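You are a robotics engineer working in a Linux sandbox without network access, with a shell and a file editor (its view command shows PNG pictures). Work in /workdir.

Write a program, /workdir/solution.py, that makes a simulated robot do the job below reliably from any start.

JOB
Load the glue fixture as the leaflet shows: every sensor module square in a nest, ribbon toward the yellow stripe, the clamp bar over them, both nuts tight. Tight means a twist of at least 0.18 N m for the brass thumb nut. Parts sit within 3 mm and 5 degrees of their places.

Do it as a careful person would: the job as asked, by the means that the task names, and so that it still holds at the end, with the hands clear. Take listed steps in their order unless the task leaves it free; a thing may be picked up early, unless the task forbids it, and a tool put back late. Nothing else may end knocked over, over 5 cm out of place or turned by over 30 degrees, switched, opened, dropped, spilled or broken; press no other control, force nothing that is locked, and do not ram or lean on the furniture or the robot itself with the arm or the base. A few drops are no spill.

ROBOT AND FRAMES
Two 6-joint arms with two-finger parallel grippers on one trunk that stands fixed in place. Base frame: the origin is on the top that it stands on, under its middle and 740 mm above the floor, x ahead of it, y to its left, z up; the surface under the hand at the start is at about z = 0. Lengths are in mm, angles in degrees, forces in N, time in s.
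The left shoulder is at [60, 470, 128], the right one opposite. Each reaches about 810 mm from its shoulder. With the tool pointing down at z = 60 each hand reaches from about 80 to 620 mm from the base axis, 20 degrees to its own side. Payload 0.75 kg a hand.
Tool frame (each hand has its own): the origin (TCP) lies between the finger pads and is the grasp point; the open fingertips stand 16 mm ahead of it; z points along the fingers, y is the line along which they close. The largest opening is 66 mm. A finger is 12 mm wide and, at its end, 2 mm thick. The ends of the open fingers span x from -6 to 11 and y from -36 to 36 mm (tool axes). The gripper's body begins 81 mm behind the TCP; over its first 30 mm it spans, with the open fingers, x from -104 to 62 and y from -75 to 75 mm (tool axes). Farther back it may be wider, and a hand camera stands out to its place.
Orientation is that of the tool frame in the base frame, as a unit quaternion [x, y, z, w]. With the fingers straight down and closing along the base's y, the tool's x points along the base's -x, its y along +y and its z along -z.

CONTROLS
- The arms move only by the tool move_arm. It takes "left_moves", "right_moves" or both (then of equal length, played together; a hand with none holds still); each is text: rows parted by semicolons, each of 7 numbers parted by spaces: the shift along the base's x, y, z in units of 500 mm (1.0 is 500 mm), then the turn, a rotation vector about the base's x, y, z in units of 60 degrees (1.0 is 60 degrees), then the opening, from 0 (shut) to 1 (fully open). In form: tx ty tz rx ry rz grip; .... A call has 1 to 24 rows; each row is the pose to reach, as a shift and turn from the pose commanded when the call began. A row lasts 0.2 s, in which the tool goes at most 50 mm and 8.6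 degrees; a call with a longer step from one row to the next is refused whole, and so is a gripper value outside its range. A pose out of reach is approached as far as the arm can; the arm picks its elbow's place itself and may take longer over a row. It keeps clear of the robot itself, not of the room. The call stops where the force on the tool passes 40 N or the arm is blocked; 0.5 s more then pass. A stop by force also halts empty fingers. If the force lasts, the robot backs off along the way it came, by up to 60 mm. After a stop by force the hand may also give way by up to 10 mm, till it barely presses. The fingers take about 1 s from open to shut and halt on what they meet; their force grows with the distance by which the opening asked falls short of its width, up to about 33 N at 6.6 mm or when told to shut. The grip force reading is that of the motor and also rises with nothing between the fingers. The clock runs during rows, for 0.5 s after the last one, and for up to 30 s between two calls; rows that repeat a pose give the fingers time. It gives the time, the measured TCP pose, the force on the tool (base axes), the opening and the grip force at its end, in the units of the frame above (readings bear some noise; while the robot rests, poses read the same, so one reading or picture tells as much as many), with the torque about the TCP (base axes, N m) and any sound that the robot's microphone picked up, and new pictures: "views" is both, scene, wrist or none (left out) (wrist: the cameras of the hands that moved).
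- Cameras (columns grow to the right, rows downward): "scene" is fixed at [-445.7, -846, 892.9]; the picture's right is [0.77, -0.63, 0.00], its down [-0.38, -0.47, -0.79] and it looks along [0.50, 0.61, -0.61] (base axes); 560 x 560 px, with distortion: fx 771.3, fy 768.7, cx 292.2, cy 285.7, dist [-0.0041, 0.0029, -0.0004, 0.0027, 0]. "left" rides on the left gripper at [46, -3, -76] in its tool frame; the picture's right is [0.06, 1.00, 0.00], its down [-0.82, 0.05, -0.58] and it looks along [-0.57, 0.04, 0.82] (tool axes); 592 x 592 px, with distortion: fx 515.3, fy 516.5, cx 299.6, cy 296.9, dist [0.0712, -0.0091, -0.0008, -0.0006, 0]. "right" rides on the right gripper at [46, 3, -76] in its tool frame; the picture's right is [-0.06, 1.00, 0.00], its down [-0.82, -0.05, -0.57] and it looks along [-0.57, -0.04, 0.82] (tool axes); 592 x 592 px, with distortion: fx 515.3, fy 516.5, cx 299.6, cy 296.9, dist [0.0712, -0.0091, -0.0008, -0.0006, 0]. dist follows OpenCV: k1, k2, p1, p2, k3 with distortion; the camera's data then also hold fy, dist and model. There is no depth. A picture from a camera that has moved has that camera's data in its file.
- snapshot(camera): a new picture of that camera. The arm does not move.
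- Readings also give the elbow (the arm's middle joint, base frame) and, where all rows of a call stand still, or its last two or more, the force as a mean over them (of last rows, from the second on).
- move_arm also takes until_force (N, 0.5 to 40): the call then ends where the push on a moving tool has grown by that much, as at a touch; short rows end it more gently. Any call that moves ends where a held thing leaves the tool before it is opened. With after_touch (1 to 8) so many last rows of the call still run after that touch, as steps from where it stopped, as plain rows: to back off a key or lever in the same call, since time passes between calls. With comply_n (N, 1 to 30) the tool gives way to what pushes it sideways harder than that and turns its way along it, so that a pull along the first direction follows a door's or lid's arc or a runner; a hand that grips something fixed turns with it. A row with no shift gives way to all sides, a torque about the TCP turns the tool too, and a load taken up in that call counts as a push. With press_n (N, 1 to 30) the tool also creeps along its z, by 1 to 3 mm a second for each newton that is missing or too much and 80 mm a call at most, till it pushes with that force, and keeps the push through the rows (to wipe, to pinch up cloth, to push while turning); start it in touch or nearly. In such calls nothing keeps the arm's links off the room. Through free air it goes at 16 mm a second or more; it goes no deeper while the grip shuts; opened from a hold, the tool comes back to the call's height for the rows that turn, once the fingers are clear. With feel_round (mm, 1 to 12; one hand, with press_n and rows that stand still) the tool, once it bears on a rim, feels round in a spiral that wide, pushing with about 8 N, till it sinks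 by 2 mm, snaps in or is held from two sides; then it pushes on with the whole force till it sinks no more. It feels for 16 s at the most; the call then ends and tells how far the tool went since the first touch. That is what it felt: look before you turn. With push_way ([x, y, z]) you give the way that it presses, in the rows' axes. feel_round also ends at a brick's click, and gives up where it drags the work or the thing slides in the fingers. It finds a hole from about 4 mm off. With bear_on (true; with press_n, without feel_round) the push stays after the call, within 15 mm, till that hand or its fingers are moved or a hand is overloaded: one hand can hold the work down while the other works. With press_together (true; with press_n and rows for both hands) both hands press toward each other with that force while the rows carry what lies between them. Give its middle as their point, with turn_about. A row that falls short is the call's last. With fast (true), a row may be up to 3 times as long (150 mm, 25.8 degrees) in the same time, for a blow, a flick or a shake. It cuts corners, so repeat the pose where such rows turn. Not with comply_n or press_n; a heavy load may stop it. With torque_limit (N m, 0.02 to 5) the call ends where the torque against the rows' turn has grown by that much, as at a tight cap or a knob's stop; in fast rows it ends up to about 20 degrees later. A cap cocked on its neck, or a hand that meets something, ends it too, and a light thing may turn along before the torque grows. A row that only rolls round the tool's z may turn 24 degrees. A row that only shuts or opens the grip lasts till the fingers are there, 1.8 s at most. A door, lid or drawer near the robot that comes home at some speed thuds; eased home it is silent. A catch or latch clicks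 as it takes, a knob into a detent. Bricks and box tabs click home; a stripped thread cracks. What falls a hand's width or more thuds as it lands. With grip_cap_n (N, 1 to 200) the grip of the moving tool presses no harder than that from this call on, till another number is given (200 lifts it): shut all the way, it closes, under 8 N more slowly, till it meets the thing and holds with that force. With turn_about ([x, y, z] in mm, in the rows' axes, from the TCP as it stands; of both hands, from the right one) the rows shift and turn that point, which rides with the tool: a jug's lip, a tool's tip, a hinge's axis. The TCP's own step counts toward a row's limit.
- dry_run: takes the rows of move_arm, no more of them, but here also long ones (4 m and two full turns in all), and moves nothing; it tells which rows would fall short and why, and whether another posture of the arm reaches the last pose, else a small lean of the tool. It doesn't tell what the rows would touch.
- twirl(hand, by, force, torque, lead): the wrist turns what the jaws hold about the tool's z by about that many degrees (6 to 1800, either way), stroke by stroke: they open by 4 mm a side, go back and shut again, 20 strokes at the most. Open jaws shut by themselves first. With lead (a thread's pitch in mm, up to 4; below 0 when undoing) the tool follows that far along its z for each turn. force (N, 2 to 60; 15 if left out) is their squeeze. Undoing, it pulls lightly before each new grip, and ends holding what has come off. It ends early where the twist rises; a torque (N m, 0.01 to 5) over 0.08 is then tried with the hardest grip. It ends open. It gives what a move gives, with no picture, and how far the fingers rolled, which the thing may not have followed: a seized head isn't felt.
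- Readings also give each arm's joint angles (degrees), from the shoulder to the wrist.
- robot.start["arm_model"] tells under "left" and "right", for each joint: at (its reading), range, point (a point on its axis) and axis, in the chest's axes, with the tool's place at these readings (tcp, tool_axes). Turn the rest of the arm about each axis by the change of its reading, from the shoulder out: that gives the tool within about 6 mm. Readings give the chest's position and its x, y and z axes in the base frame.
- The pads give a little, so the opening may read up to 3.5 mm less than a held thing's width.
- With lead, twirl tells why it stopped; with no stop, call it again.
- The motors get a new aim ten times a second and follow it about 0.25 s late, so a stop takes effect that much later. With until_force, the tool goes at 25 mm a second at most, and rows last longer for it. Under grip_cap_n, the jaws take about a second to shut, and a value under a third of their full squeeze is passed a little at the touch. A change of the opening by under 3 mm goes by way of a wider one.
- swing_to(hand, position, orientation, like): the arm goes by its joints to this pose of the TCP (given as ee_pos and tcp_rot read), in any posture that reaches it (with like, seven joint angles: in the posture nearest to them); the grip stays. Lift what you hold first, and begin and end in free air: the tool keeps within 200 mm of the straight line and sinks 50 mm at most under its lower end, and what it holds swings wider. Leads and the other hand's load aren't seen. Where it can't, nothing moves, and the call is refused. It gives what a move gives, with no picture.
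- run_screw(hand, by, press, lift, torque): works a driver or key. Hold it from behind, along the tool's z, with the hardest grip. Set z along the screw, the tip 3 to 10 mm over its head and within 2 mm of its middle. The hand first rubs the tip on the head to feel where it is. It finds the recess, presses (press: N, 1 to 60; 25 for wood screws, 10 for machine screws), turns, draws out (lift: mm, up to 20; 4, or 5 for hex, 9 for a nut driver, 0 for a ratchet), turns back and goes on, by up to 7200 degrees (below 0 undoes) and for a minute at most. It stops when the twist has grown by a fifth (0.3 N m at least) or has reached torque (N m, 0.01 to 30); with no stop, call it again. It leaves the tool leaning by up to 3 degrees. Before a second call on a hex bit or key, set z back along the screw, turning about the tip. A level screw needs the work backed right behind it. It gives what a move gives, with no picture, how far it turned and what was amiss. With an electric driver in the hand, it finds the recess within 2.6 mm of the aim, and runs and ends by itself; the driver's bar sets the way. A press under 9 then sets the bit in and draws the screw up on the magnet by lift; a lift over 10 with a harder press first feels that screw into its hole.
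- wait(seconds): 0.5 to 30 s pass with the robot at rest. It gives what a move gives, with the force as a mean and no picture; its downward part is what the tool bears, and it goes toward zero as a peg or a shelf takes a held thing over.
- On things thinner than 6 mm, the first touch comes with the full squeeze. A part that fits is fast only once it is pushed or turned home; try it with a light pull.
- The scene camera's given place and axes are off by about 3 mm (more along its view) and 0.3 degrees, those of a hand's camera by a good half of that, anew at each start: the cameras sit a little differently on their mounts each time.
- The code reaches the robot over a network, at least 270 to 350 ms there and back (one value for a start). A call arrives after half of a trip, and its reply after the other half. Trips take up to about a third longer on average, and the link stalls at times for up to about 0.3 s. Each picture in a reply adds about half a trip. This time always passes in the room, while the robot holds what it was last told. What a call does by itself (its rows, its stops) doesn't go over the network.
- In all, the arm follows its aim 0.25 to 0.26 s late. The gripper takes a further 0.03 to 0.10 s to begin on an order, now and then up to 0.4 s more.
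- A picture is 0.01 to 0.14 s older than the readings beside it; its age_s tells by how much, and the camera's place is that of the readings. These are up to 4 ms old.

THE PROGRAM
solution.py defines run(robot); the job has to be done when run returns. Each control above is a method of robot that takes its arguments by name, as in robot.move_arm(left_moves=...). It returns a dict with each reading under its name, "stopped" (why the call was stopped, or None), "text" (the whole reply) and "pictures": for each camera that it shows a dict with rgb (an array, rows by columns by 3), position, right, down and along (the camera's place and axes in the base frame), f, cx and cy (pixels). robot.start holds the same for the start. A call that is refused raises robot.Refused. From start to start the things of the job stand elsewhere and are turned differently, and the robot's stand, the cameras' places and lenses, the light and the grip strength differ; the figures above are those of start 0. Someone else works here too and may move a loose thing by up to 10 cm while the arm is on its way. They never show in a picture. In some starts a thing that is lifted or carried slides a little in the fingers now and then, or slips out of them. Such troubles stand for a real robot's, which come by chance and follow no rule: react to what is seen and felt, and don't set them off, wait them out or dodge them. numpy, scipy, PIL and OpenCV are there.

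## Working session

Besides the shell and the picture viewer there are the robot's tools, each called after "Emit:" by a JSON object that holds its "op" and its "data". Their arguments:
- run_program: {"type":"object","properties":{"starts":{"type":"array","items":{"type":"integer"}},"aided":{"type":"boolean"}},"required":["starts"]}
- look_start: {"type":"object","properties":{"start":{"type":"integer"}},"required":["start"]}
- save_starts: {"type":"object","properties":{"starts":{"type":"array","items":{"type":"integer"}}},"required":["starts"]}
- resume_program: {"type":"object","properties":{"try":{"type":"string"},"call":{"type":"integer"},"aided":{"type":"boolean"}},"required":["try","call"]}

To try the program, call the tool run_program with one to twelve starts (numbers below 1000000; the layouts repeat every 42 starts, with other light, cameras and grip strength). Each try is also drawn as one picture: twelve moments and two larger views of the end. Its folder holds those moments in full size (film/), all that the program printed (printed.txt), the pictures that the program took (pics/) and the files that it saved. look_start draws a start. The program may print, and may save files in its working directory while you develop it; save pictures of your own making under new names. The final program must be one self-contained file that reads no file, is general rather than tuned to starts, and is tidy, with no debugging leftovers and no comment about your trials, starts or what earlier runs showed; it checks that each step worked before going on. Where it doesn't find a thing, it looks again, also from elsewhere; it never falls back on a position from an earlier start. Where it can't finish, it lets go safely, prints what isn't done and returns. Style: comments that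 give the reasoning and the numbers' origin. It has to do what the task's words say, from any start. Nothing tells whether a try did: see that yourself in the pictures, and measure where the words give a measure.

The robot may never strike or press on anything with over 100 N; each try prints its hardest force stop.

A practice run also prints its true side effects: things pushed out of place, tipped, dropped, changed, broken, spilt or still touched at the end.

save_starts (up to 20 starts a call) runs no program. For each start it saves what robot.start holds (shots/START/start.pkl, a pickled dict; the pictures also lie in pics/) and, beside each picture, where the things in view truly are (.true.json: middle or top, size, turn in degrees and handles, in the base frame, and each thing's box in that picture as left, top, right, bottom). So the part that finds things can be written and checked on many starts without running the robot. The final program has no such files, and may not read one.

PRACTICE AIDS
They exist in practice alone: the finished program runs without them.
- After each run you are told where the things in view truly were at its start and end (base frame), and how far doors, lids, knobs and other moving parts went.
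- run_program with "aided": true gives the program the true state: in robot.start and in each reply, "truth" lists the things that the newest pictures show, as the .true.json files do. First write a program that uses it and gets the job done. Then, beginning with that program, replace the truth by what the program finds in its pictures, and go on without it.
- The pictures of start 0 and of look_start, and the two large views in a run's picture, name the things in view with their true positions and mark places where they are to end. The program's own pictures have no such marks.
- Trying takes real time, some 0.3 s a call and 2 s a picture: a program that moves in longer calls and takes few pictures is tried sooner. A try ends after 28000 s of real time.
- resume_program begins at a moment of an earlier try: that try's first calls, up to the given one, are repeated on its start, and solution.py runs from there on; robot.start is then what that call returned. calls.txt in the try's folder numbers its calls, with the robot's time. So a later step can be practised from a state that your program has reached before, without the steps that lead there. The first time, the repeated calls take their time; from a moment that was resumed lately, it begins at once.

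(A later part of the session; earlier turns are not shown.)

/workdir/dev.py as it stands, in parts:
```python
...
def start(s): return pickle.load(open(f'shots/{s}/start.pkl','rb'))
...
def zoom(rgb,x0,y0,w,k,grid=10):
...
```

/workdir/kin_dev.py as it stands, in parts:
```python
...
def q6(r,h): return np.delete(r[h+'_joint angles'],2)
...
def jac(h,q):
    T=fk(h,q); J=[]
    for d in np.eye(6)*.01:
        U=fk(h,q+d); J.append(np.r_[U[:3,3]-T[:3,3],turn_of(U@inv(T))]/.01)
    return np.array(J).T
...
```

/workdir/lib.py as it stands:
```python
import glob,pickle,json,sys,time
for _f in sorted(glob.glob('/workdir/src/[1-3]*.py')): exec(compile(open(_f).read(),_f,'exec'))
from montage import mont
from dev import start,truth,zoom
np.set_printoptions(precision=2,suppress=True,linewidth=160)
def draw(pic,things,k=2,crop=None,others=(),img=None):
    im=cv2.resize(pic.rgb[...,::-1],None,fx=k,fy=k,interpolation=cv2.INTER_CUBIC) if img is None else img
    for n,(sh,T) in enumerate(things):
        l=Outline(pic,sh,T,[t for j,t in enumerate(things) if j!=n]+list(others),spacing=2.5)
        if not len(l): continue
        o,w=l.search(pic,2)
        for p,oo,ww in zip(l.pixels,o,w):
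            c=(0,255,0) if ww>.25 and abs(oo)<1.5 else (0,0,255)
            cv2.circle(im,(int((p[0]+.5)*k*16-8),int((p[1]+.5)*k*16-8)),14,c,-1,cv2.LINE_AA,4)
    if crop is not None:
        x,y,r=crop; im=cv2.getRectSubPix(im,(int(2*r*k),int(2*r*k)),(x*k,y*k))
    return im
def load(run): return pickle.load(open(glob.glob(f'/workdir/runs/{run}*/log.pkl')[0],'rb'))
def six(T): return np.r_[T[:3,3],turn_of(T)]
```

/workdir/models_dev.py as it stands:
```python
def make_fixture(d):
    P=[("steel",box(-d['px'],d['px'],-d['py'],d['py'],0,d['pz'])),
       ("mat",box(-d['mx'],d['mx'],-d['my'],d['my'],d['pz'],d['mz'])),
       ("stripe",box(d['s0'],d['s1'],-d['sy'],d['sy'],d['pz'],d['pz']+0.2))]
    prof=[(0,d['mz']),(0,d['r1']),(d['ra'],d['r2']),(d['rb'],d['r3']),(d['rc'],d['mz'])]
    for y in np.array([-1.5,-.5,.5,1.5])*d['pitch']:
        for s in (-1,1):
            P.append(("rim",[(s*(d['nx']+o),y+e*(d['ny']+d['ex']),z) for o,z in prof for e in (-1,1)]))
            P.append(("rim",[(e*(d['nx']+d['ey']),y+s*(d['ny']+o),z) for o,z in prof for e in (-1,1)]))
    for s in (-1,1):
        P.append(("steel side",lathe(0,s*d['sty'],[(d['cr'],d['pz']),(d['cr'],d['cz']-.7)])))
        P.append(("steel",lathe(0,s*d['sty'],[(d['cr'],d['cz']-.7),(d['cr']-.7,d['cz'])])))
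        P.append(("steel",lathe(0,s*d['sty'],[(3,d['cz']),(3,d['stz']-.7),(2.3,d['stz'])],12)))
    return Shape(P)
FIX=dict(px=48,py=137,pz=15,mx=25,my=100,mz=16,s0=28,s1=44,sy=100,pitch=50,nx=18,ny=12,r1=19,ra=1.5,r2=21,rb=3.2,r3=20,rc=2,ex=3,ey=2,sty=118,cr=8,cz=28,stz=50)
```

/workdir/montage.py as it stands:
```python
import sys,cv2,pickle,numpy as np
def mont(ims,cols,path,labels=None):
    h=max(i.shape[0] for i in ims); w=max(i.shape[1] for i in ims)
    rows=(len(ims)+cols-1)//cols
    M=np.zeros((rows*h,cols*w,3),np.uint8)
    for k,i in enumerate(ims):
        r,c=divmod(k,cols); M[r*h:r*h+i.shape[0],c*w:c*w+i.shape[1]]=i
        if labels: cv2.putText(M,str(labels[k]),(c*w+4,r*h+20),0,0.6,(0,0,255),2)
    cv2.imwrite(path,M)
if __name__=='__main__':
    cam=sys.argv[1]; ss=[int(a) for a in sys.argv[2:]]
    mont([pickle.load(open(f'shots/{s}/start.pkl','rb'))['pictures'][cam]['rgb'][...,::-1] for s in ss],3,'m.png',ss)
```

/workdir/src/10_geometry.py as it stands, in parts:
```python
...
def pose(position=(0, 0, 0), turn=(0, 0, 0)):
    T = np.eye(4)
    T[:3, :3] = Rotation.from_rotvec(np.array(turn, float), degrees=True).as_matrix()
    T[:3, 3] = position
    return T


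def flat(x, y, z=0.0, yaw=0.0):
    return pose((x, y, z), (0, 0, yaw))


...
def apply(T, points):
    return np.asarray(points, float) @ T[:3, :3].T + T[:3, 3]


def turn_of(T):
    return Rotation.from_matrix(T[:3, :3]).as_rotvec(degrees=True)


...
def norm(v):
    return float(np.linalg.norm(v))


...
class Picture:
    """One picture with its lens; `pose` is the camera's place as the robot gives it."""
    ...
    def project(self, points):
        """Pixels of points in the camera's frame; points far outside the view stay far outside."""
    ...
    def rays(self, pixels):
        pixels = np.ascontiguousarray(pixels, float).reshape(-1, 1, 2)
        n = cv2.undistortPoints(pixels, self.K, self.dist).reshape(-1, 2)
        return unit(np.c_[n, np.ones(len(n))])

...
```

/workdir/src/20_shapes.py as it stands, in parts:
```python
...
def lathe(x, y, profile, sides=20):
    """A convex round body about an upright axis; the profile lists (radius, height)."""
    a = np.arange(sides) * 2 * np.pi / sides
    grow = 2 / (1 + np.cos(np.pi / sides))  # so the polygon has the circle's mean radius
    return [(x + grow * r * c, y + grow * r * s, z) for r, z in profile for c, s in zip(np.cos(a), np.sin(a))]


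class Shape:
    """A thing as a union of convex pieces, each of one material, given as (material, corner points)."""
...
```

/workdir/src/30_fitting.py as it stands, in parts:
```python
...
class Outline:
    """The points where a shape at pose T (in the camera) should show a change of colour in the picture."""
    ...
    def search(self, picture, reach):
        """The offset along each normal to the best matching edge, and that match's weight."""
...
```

```bash
cd /workdir; cat >> lib.py <<'E'
def read(r,h):
    T=np.eye(4); T[:3,:3]=Rotation.from_quat(r[h+'_tcp_rot']).as_matrix(); T[:3,3]=r[h+'_ee_pos']; return T
def calibrate(make,d,free,views,rounds=(8,6,4,3,3,2),sd=3.0,spread=(30,30,30,10,10,10)):
    """views: dicts with pic,T,others,(arg). make(d,arg)->Shape"""
    d=dict(d); d0=dict(d)
    for reach in rounds:
        H=np.eye(len(free))/sd**2; g=np.array([(d0[k]-d[k])/sd**2 for k in free]); tot=0; cache={}
        for v in views:
            arg=v.get('arg')
            if arg not in cache:
                pieces=make(d,arg); sh=Shape(pieces)
                C=sh.corners; dC=[(np.vstack([p for _,p in make({**d,k:d[k]+.01},arg)])-C)/.01 for k in free]
                own=np.concatenate([[k]*len(p) for k,(_,p) in enumerate(pieces)])
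                cache[arg]=sh,C,np.array(dC),own
            sh,C,dC,own=cache[arg]; pic=v['pic']; sp=v.get('spread',spread)
            f=fit(pic,sh,v['T'],v.get('others',()),prior=v.get('prior'),spread=sp,reaches=(reach,reach)); T=v['T']=f.T; v['share']=f.share
            l=Outline(pic,sh,T,v.get('others',()))
            if len(l)<12: continue
            o,w=l.search(pic,reach); w=w/(1+(o/max(.5*reach,1))**2)**2/1.5**2
            e=sh.edges; a,b=e[:,:3],e[:,3:6]; ab=b-a
            s=np.clip(((l.points[:,None]-a)*ab).sum(2)/(ab**2).sum(1),0,1)
            dist=np.linalg.norm(a+s[...,None]*ab-l.points[:,None],axis=2)+1e3*(e[:,14][None]!=l.piece[:,None])
            ie=dist.argmin(1); s=s[np.arange(len(ie)),ie]
            ia=(np.linalg.norm(a[ie][:,None]-C,axis=2)+1e3*(own[None]!=l.piece[:,None])).argmin(1)
            ib=(np.linalg.norm(b[ie][:,None]-C,axis=2)+1e3*(own[None]!=l.piece[:,None])).argmin(1)
            ac=lambda U,P:(pic.project(apply(U,P))*l.normal).sum(1)
            now=ac(T,l.points)
            Jp=np.stack([ac(T@pose(x[:3],x[3:]),l.points)-now for x in .01*np.eye(6)],1)/.01
            Jd=np.stack([ac(T,l.points+.01*(c[ia]*(1-s[:,None])+c[ib]*s[:,None]))-now for c in dC],1)/.01
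            pull=np.diag(1/np.square(np.array(sp,float))); aw=six(inv(v['prior'])@T) if v.get('prior') is not None else np.zeros(6)
            A=Jp.T@(Jp*w[:,None])+pull; B=Jp.T@(Jd*w[:,None]); Ai=np.linalg.inv(A)
            H+=Jd.T@(Jd*w[:,None])-B.T@Ai@B; g+=Jd.T@(w*o)-B.T@Ai@(Jp.T@(w*o)-pull@aw)
        st=np.linalg.solve(H,g)
        for k,x in zip(free,st): d[k]+=x
        print('reach',reach,'share',np.mean([v['share'] for v in views]).round(3),'step',np.abs(st).max().round(2))
    print(', '.join('%s=%.2f(%.2f)'%(k,d[k],s) for k,s in zip(free,np.sqrt(np.diag(np.linalg.inv(H))))))
    return d
E
cat > t3.py <<'E'
from lib import *
from dev import Cam
L=load('006')
# hand-picked finger corners for a first guess
r=L[8]; pic=Picture(r['pictures']['right']); C=inv(read(r,'right'))@pic.pose
print(six(C),C)
for uv,y in [((119,189),-32.9),((133,237),-32.9),((484,167),32.9),((475,218),32.9),((10,590),-35),((590,480),35)]:
    ray=pic.rays([uv])[0]@C[:3,:3].T; print(uv,C[:3,3]+ray*(y-C[1,3])/ray[1])
for s in range(6):
    r=start(s)
    for h in('left','right'):
        pic=Picture(r['pictures'][h]); print(s,h,six(inv(read(r,h))@pic.pose))
mont([zoom(start(s)['pictures']['right']['rgb'],x,140,120,5) for s in (0,1,2) for x in (60,420)],2,'m.png')
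E
python3 t3.py
```

```text
[ 46.25   3.27 -76.37 -26.9  -28.6   90.3 ] [[ -0.06  -0.82  -0.57  46.25]
 [  1.    -0.05  -0.04   3.27]
 [ -0.    -0.58   0.82 -76.37]
 [  0.     0.     0.     1.  ]]
(119, 189) [  8.67 -32.9   15.04]
(133, 237) [ -1.49 -32.9   15.11]
(484, 167) [10.86 32.9   9.91]
(475, 218) [ 0.97 32.9  10.41]
(10, 590) [-16.47 -35.   -44.44]
(590, 480) [-10.81  35.   -36.72]
0 left [ 46.46  -2.65 -77.07 -28.14 -26.43  83.63]
0 right [ 46.35   3.41 -76.29 -26.77 -28.54  90.34]
1 left [ 46.62  -2.73 -76.86 -28.07 -26.49  83.6 ]
1 right [ 46.86   3.22 -76.39 -26.87 -28.62  90.17]
2 left [ 46.5   -2.6  -76.87 -27.99 -26.5   83.55]
2 right [ 45.95   3.27 -76.27 -26.82 -28.54  90.24]
3 left [ 46.2   -2.85 -76.97 -28.06 -26.39  83.77]
3 right [ 45.95   2.66 -76.37 -26.77 -28.65  90.3 ]
4 left [ 46.69  -2.89 -77.07 -28.09 -26.56  83.57]
4 right [ 46.71   2.73 -76.18 -26.83 -28.6   90.19]
5 left [ 46.28  -2.75 -76.77 -28.02 -26.43  83.57]
5 right [ 46.26   2.89 -76.07 -26.77 -28.54  90.16]
```

View /workdir/m.png

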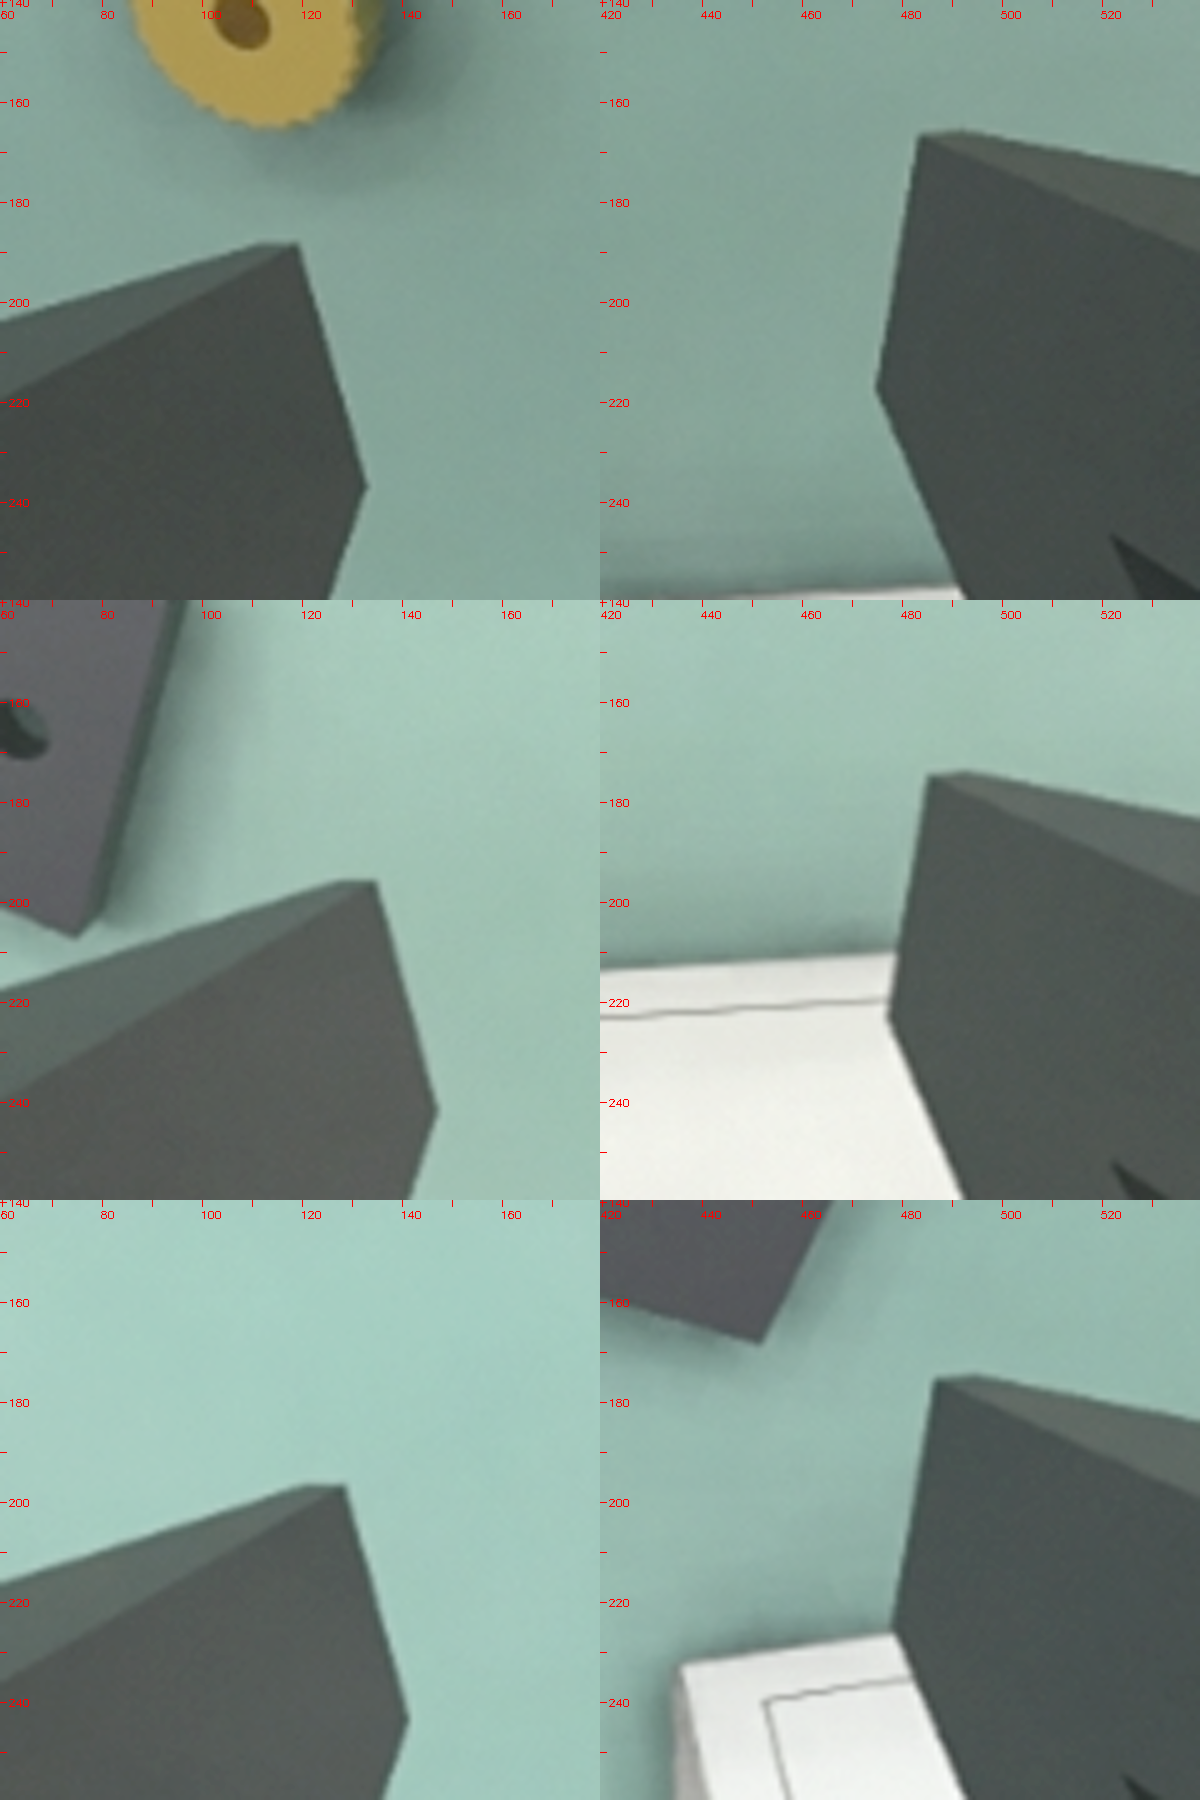

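```bash
cd /workdir; cat >> models_dev.py <<'E'
def fixture_pieces(d,arg=None):
    P=[("steel",box(-d['px'],d['px'],-d['py'],d['py'],d['p0'],d['pz'])),
       ("mat",box(-d['mx'],d['mx'],-d['my'],d['my'],d['pz'],d['mz'])),
       ("stripe",box(d['s0'],d['s1'],-d['sy'],d['sy'],d['pz'],d['pz']+0.2))]
    prof=[(0,d['mz']),(0,d['r1']),(d['ra'],d['r2']),(d['rb'],d['r3']),(d['rc'],d['mz'])]
    for y in np.array([-1.5,-.5,.5,1.5])*d['pitch']:
        for s in (-1,1):
            P.append(("rim",[(s*(d['nx']+o),y+e*(d['ny']+d['ex']),z) for o,z in prof for e in (-1,1)]))
            P.append(("rim",[(e*(d['nx']+d['ey']),y+s*(d['ny']+o),z) for o,z in prof for e in (-1,1)]))
    for s in (-1,1):
        P.append(("steel side",lathe(0,s*d['sty'],[(d['cr'],d['pz']),(d['cr'],d['cz']-.7)])))
        P.append(("steel",lathe(0,s*d['sty'],[(d['cr'],d['cz']-.7),(d['cr']-.7,d['cz'])])))
        P.append(("steel",lathe(0,s*d['sty'],[(d['sr'],d['cz']),(d['sr'],d['stz']-.7),(d['sr']-.7,d['stz'])],12)))
    return P
FIX.update(p0=0,sr=3)
def finger_pieces(d,w):
    P=[]
    for s in (-1,1):
        h=w/2+d['g']
        pts=[(d['xa'],h,d['za']),(d['xb'],h,d['zb']),(d['xa'],h+d['t'],d['za']),(d['xb'],h+d['t'],d['zb']),
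             (d['xc'],h+d['sl'],-50),(d['xd'],h+d['sl'],-50),(d['xe'],h+d['te'],-50),(d['xc'],h+d['te'],-50)]
        P.append(("finger",[(x,s*y,z) for x,y,z in pts]))
    return P
FIN=dict(g=0,xa=10,za=13,xb=0,zb=13,t=1.5,xc=-15,xd=25,sl=2,xe=30,te=25)
E
cat > t4.py <<'E'
from lib import *
exec(open('models_dev.py').read())
views=[]
for s in range(42):
    r=start(s)
    for h in('left','right'):
        pic=Picture(r['pictures'][h]); T=inv(pic.pose)@read(r,h)
        views.append(dict(pic=pic,T=T,prior=T,arg=66,spread=(1.5,1.5,1.5,1,1,1),h=h))
L=load('006')
for r in L[1:]:
    if r['tag']=='finger' and r[r['cmd'][0]+'_width']>25:
        h=r['cmd'][0]; pic=Picture(r['pictures'][h]); T=inv(pic.pose)@read(r,h)
        views.append(dict(pic=pic,T=T,prior=T,arg=r[h+'_width'],spread=(1.5,1.5,1.5,1,1,1),h=h))
d=calibrate(finger_pieces,FIN,['xa','za','xb','zb','xc','sl','xe','t'],views,rounds=(30,20,12,8,6,4,3,3),sd=10)
D=np.array([six(inv(v['prior'])@v['T']) for v in views])
for h in('left','right'):
    m=np.array([v['h']==h for v in views]); print(h,D[m].mean(0),D[m].std(0))
for v,x in list(zip(views,D))[84:]+list(zip(views,D))[:2]: print(v['h'],v['arg'],x,v['share'])
mont([draw(v['pic'],[(Shape(finger_pieces(d,v['arg'])),v['T'])],1) for v in views[:3]+views[84:90]],3,'m.png')
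E
python3 t4.py
```

```text
reach 30 share 0.628 step 8.94
reach 20 share 0.962 step 1.07
reach 12 share 0.971 step 0.09
reach 8 share 0.977 step 0.08
reach 6 share 0.98 step 0.01
reach 4 share 0.981 step 0.01
reach 3 share 0.981 step 0.0
reach 3 share 0.981 step 0.0
xa=8.52(0.16), za=15.60(0.16), xb=-1.53(0.16), zb=15.71(0.16), xc=-24.83(0.26), sl=6.34(0.09), xe=22.97(0.20), t=1.64(0.06)
left [ 0.19 -0.06 -0.25  0.18 -0.01  0.17] [1.44 1.02 2.08 0.12 0.14 0.13]
right [-0.18  0.34  0.26 -0.19  0.   -0.22] [1.28 1.06 1.83 0.13 0.13 0.21]
right 53.0 [ 1.33  0.87 -2.07 -0.25 -0.04 -0.16] 1.0
right 40.0 [ 1.28  0.81 -1.9  -0.31 -0.24 -0.23] 1.0
right 26.1 [ 0.93  0.67 -1.37 -0.21 -0.32 -0.41] 0.9969040247678018
right 33.0 [ 0.99  0.76 -2.12 -0.3  -0.32 -0.3 ] 1.0
right 65.8 [ 1.18  0.75 -2.63 -0.19  0.01 -0.13] 0.9955947136563876
left 40.3 [-1.38 -0.32  1.19  0.28 -0.42  0.41] 0.9932432432432432
left 65.8 [-0.49 -0.14  0.06  0.15 -0.2   0.32] 0.9745762711864406
left 66 [-0.81 -0.27  0.32  0.15 -0.16  0.28] 0.9957264957264957
right 66 [ 1.32  0.83 -2.15 -0.16  0.14 -0.1 ] 0.986784140969163
```

View /workdir/m.png

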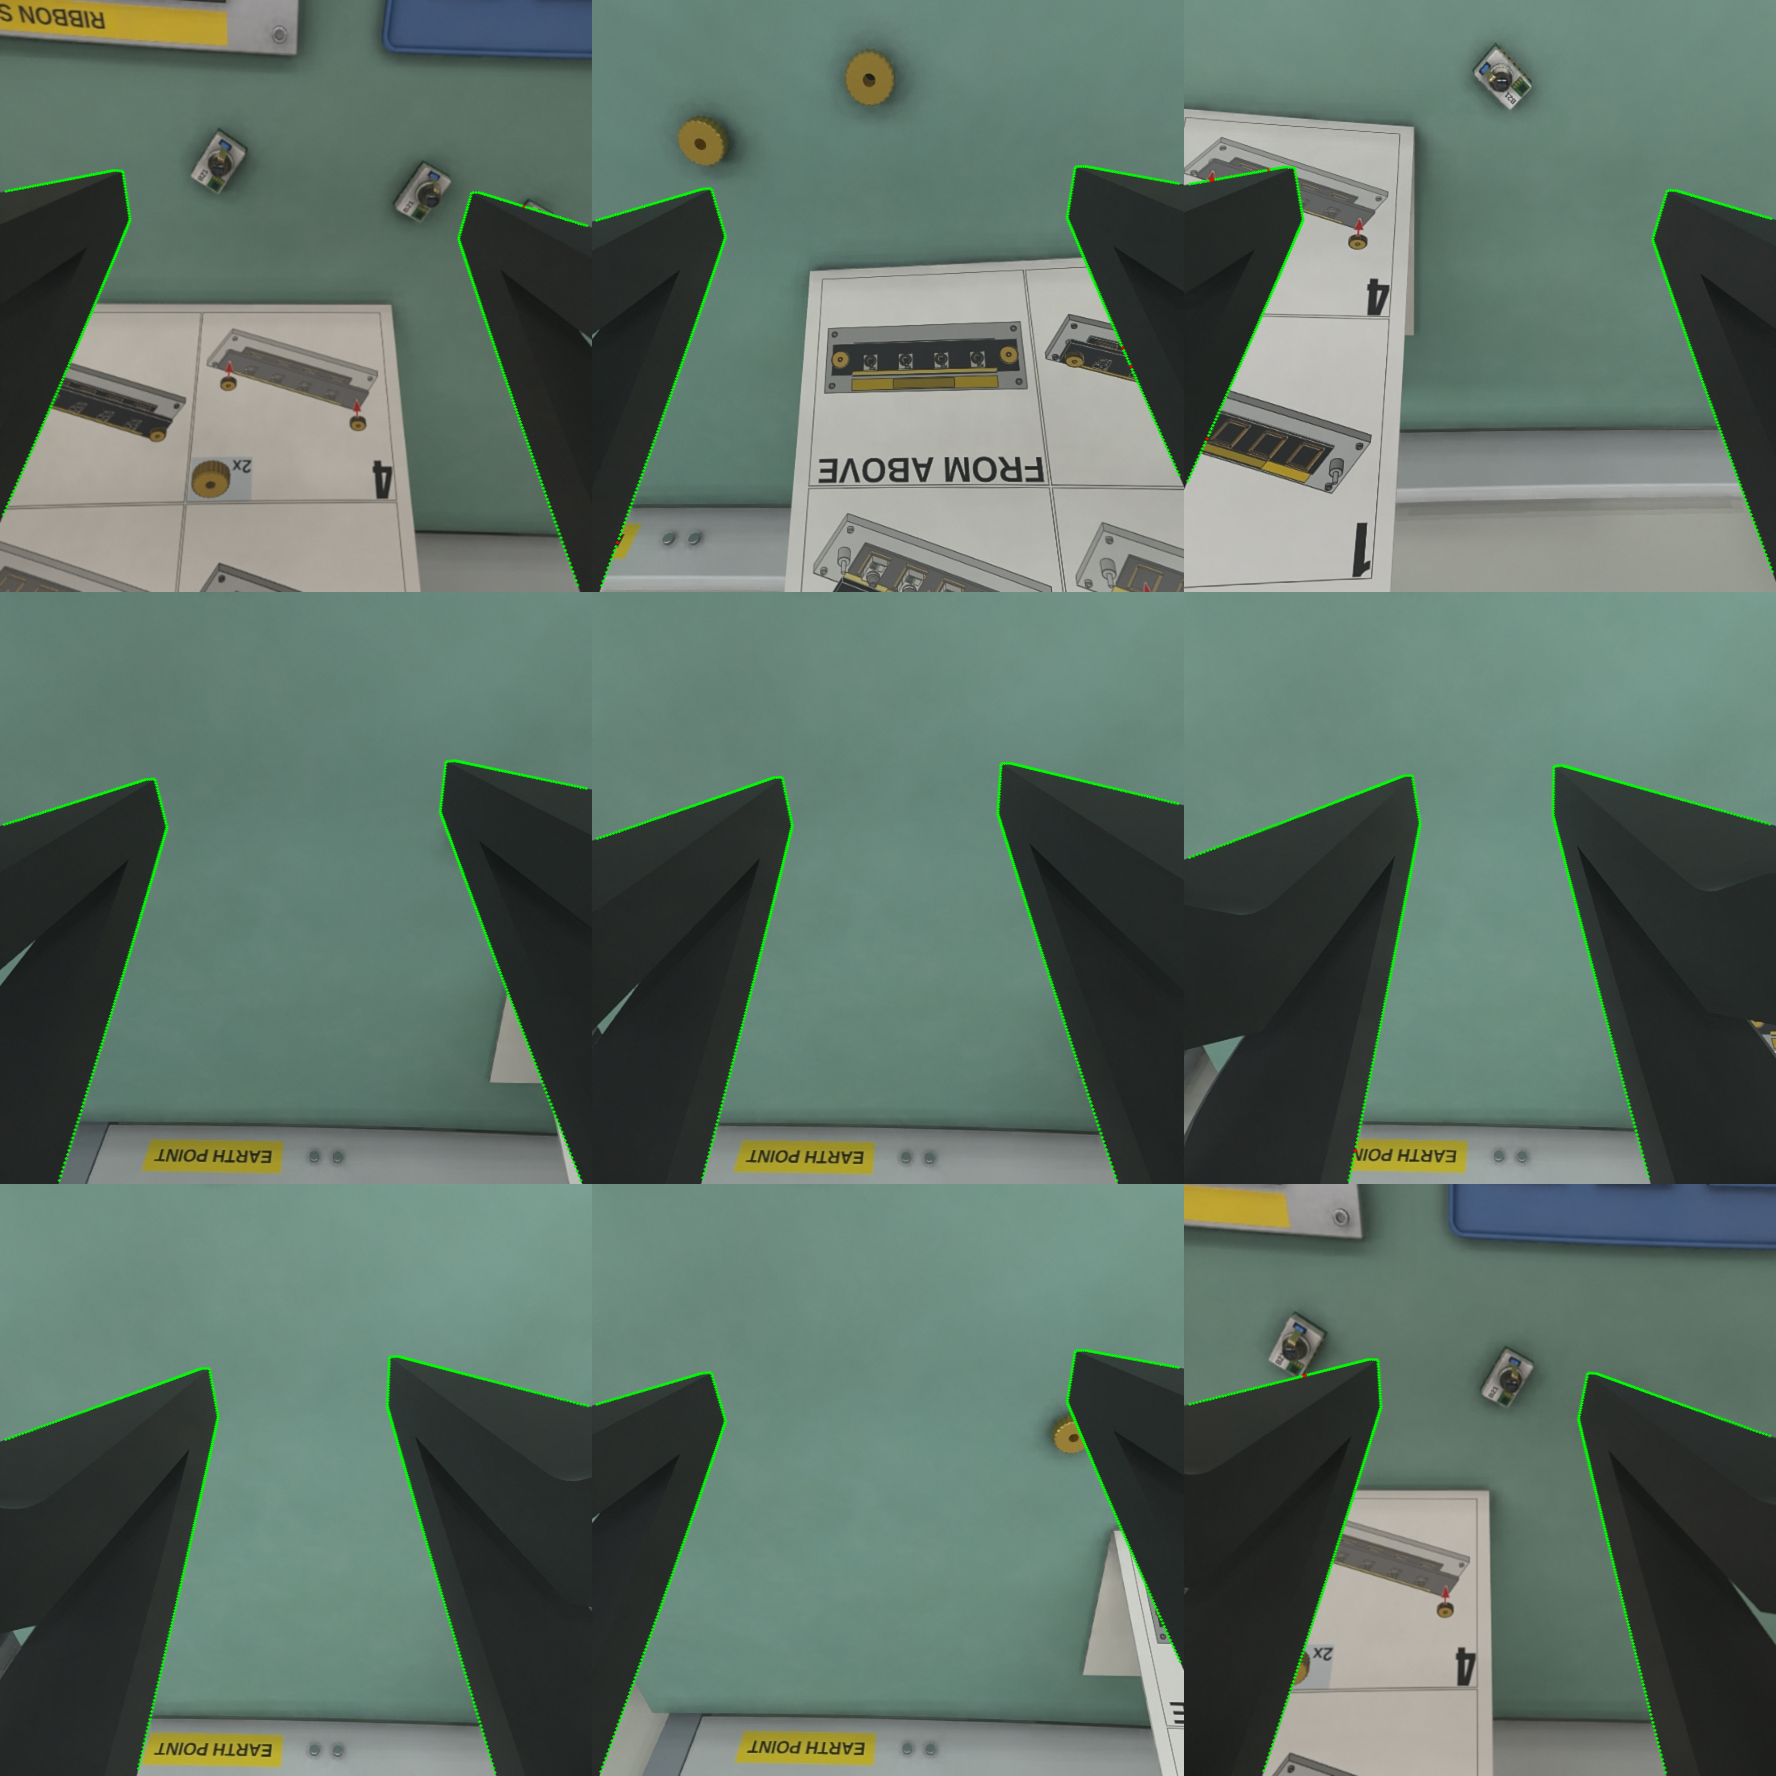

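```bash
cd /workdir; cat >> models_dev.py <<'E'
FIN.update(xa=8.5,za=15.7,xb=-1.5,zb=15.7,xc=-24.8,sl=6.3,xe=23,xd=22,t=1.6)
def handeye(s):
    r=start(s); out={}
    for h in('left','right'):
        pic=Picture(r['pictures'][h]); T=inv(pic.pose)@read(r,h)
        out[h]=fit(pic,Shape(finger_pieces(FIN,66)),T,spread=(2,2,2,.2,.2,.2),reaches=(25,15,8,4,3,2)).T
    return out
E
cat > t5.py <<'E'
from lib import *
exec(open('models_dev.py').read())
HE=handeye(0); views=[]
L5=load('005'); L=load('006')
rs=[L5[k] for k in (4,5,6,7,8,9,10,18)]+[r for r in L[1:] if r['tag']=='fix']
FIX.update(px=47,s0=28,s1=44,r2=20,r3=19,rb=2.8,ex=2.8,stz=48)
F=Shape(fixture_pieces(FIX))
for r in rs:
    h=r['cmd'][0]; pic=Picture(r['pictures'][h]); T=inv(pic.pose)@flat(260,50)
    oth=[(Shape(finger_pieces(FIN,66)),HE[h])]
    T1=fit(pic,F,T,oth,reaches=(40,30,20,14,10))
    mod=Shape([("housing",box(-17,17,-11,11,0,13)),("lens",lathe(4,0,[(8,12),(6,27)]))])
    views.append(dict(pic=pic,T=T1.T,prior=T,others=oth+[(mod,T1.T@flat(2,-26,20,-81))],h=h,r=r))
free=[k for k in FIX if k not in('pitch','mz','sr','p0')]
d=calibrate(fixture_pieces,FIX,free,views,rounds=(8,6,5,4,3,3,2,2,2),sd=2)
pickle.dump((d,views),open('fixcal.pkl','wb'))
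for v in views:
    tr=flat(260,50)@inv(v['T'])@HE[v['h']]; rd=read(v['r'],v['h'])
    print(v['h'],tr[:3,3]-rd[:3,3],turn_of(tr@inv(rd)),round(v['share'],2),v['r'][v['h']+'_joint angles'])
F=Shape(fixture_pieces(d))
mont([draw(v['pic'],[(F,v['T'])],1,others=v['others']) for v in views[8:20]],4,'m.png')
E
python3 t5.py
```

```text
reach 8 share 0.73 step 3.95
reach 6 share 0.892 step 0.82
reach 5 share 0.902 step 0.14
reach 4 share 0.901 step 0.16
reach 3 share 0.895 step 0.15
reach 3 share 0.891 step 0.06
reach 2 share 0.89 step 0.09
reach 2 share 0.888 step 0.03
reach 2 share 0.887 step 0.03
px=47.38(0.02), py=137.27(0.04), pz=12.17(0.04), mx=24.82(0.01), my=99.79(0.03), s0=29.10(0.02), s1=44.87(0.02), sy=99.85(0.04), nx=17.81(0.02), ny=11.76(0.01), r1=18.69(0.06), ra=1.89(0.06), r2=20.26(0.05), rb=2.87(0.02), r3=19.44(0.04), rc=1.99(0.04), ex=2.65(0.03), ey=2.72(0.03), sty=118.00(0.04), cr=7.87(0.02), cz=28.23(0.07), stz=43.59(0.11)
left [ 2.46  2.83 -0.37] [-0.21  0.92 -0.66] 0.99 [58.0, 29.2, 0.0, 56.2, 21.7, 107.3, 62.2]
left [ 1.37  3.5  -1.54] [ 0.38  0.57 -0.52] 0.83 [69.2, 20.2, 0.0, 78.9, 0.0, 82.8, 68.6]
left [ 1.44  3.34 -1.42] [ 0.52  0.53 -0.46] 0.88 [65.9, 29.0, 0.0, 74.9, 0.0, 77.6, 65.7]
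left [ 1.78  3.53 -1.54] [ 0.36  0.83 -0.38] 0.9 [65.8, 29.4, 0.0, 74.4, 0.0, 77.5, 20.7]
left [ 2.13  3.4  -1.65] [ 0.3   1.23 -0.47] 0.92 [65.8, 29.4, 0.0, 74.3, 0.1, 77.5, -24.3]
left [ 1.05  3.22 -1.15] [ 0.32  1.12 -0.31] 0.85 [57.2, 8.4, 0.0, 107.0, 0.1, 66.2, -32.8]
left [ 0.74  4.14 -1.47] [-0.31  0.42 -0.56] 0.9 [56.9, 9.0, 0.0, 109.0, 0.0, 62.2, 56.3]
right [ 3.72 -3.02  1.02] [-1.22 -1.85  1.96] 0.93 [63.9, 24.3, 0.0, 85.4, 0.1, 71.8, 63.4]
left [ 1.47  3.21 -0.63] [-0.02  0.77 -0.56] 0.97 [61.2, 25.6, 0.0, 74.2, 12.8, 88.6, 59.8]
left [ 1.56  4.66 -2.05] [ 0.7   0.05 -0.23] 0.9 [76.5, 11.8, 0.0, 106.2, -16.5, 61.1, 84.3]
left [ 2.36  5.02 -2.46] [ 0.72 -0.29 -0.21] 0.83 [79.2, 5.1, 0.0, 121.0, -24.3, 54.0, 93.5]
left [ 0.57  3.31 -1.19] [ 0.21  0.57 -0.25] 0.87 [56.4, 6.6, 0.0, 111.0, 0.2, 63.3, 10.9]
left [ 0.25  2.78 -1.12] [ 0.08  0.73 -0.3 ] 0.79 [46.4, -3.2, 0.0, 127.0, 13.7, 47.6, -52.4]
left [ 2.11  3.63 -0.79] [ 0.47  1.6  -0.23] 0.94 [66.1, 31.5, 0.0, 74.3, -9.8, 98.0, -23.5]
left [ 1.08  3.28 -1.34] [ 0.39  1.18 -0.35] 0.82 [56.1, 15.8, 0.0, 97.0, -0.3, 69.1, -78.8]
left [ 1.64  2.8  -2.06] [ 0.76  1.34 -0.57] 0.87 [59.6, 25.0, 0.0, 77.7, 0.0, 78.1, -120.4]
left [ 0.88  2.97 -1.37] [ 0.72  1.22 -0.42] 0.9 [55.0, 17.1, 0.0, 97.1, 0.0, 67.7, -125.1]
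left [ 1.64  3.24 -1.27] [ 0.71  1.19 -0.49] 0.86 [62.6, 18.8, 0.0, 89.2, 0.0, 73.1, -162.2]
left [ 1.52  3.62 -1.28] [ 0.44  1.01 -0.32] 0.89 [65.2, 18.4, 0.0, 91.3, 0.1, 72.1, -35.3]
left [ 1.36  3.64 -0.85] [ 0.29  0.6  -0.4 ] 0.86 [67.3, 19.7, 0.0, 88.1, 0.1, 73.2, 66.9]
left [ 1.41  3.7  -1.31] [ 0.52  0.63 -0.38] 0.93 [63.0, 17.3, 0.0, 96.9, -0.1, 67.6, 107.6]
left [ 1.17  3.41 -1.05] [ 0.81  0.82 -0.29] 0.93 [61.2, 17.1, 0.0, 98.0, -0.2, 66.9, 150.7]
right [ 1.42 -1.93 -0.68] [-1.79 -0.72  2.41] 0.88 [57.2, 10.0, 0.0, 109.2, 10.3, 50.2, -38.5]
right [ 4.38 -2.    1.41] [-1.69 -0.95  1.62] 0.89 [64.4, 24.3, 0.0, 82.3, 0.4, 74.5, -25.9]
right [ 4.32 -2.31  1.8 ] [-1.81 -0.76  1.36] 0.85 [66.8, 33.8, 0.0, 66.3, 0.1, 81.1, -67.9]
right [ 4.06 -2.12  0.41] [-2.27 -0.55  1.52] 0.86 [61.9, 30.4, 0.0, 74.0, 0.0, 78.1, -118.2]
right [ 4.15 -2.52  1.35] [-1.33 -1.91  1.8 ] 0.88 [68.9, 22.4, 0.0, 86.7, 0.2, 72.6, 38.7]
right [ 3.83 -2.36  2.84] [-1.35 -1.73  1.57] 0.92 [70.7, 27.9, 0.0, 76.3, 0.1, 76.5, 70.4]
```

View /workdir/m.png

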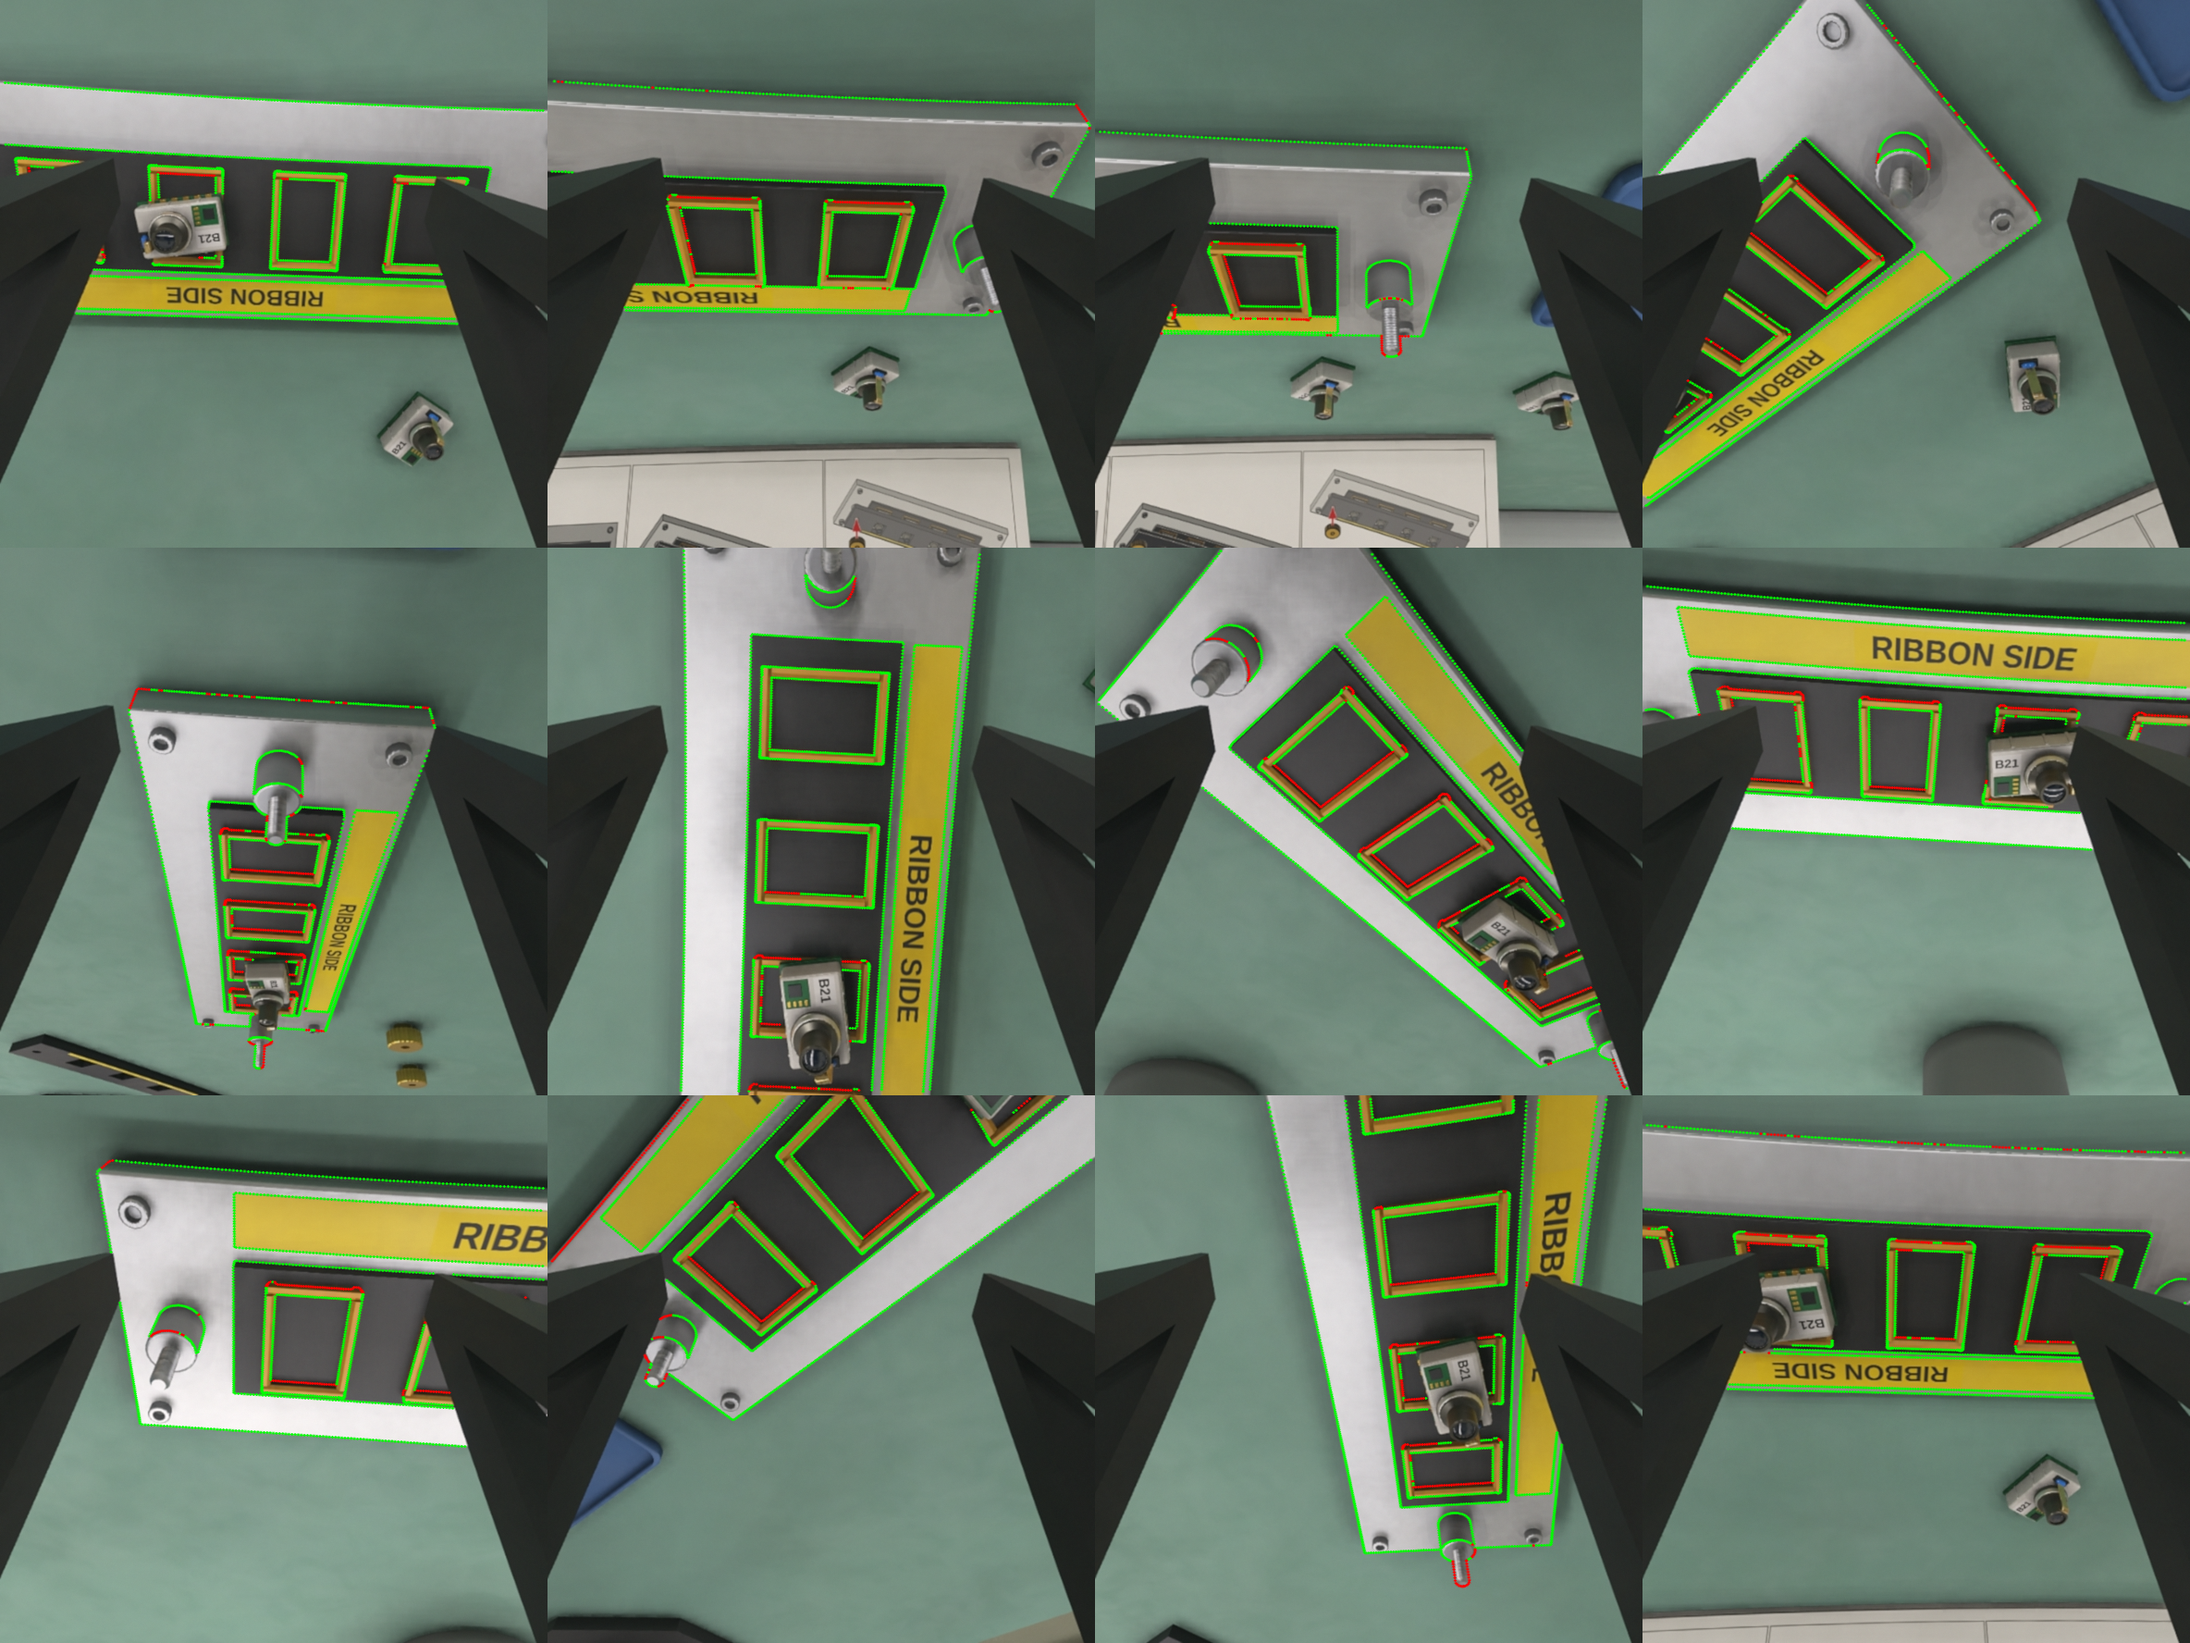

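```bash
cd /workdir; cat > t6.py <<'E'
from kin_dev import *
exec(open('models_dev.py').read())
d,views=pickle.load(open('fixcal.pkl','rb')); HE=handeye(0)
for h in('left','right'):
    A=[];b=[]
    for v in views:
        if v['h']!=h: continue
        tr=flat(260,50)@inv(v['T'])@HE[h]; rd=read(v['r'],h); J=jac(h,q6(v['r'],h))
        G=np.zeros((6,6)); G[:3,:3]=rd[:3,:3]; G[3:,3:]=rd[:3,:3]
        A.append(np.c_[J,G]); b.append(np.r_[tr[:3,3]-rd[:3,3],turn_of(tr@inv(rd))])
    A=np.vstack(A); b=np.concatenate(b); w=np.tile([2,2,2,5,5,5],len(b)//6)
    for n,pr in((6,[1.5]*6),(12,[1.5]*6+[.5]*3+[.2]*3)):
        x=np.linalg.solve((A[:,:n].T*w**2)@A[:,:n]+np.diag(1/np.square(pr)),A[:,:n].T@(b*w**2))
        print(h,x,'res',(b-A[:,:n]@x).reshape(-1,6).std(0),(b-A[:,:n]@x).reshape(-1,6).mean(0))
L=load('006')
ks=[k for k,r in enumerate(L) if r.get('tag') in('bar','nut')]
mont([list(L[k]['pictures'].values())[0]['rgb'][...,::-1] for k in ks],4,'m.png',ks)
E
python3 t6.py
```

```text
left [-0.62  0.12  0.11  0.55  0.52 -1.22] res [0.37 0.42 0.28 0.25 0.33 0.08] [ 0.05  0.02 -0.01 -0.02 -0.01 -0.  ]
left [-0.61  0.2   0.01  0.54  0.64 -1.18  0.13  0.32 -0.1   0.2  -0.26  0.02] res [0.33 0.32 0.28 0.16 0.19 0.08] [ 0.05 -0.01  0.    0.01 -0.   -0.01]
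right [ 0.24  0.45 -1.   -1.95  1.51 -0.87] res [0.46 0.51 0.81 0.3  0.5  0.1 ] [ 0.04  0.09 -0.   -0.    0.05  0.01]
right [ 0.33  0.56 -1.15 -2.12  1.7  -0.73  0.16 -0.38 -0.12 -0.33 -0.35 -0.01] res [0.45 0.33 0.81 0.18 0.23 0.08] [ 0.02  0.1   0.   -0.03  0.04  0.  ]
```

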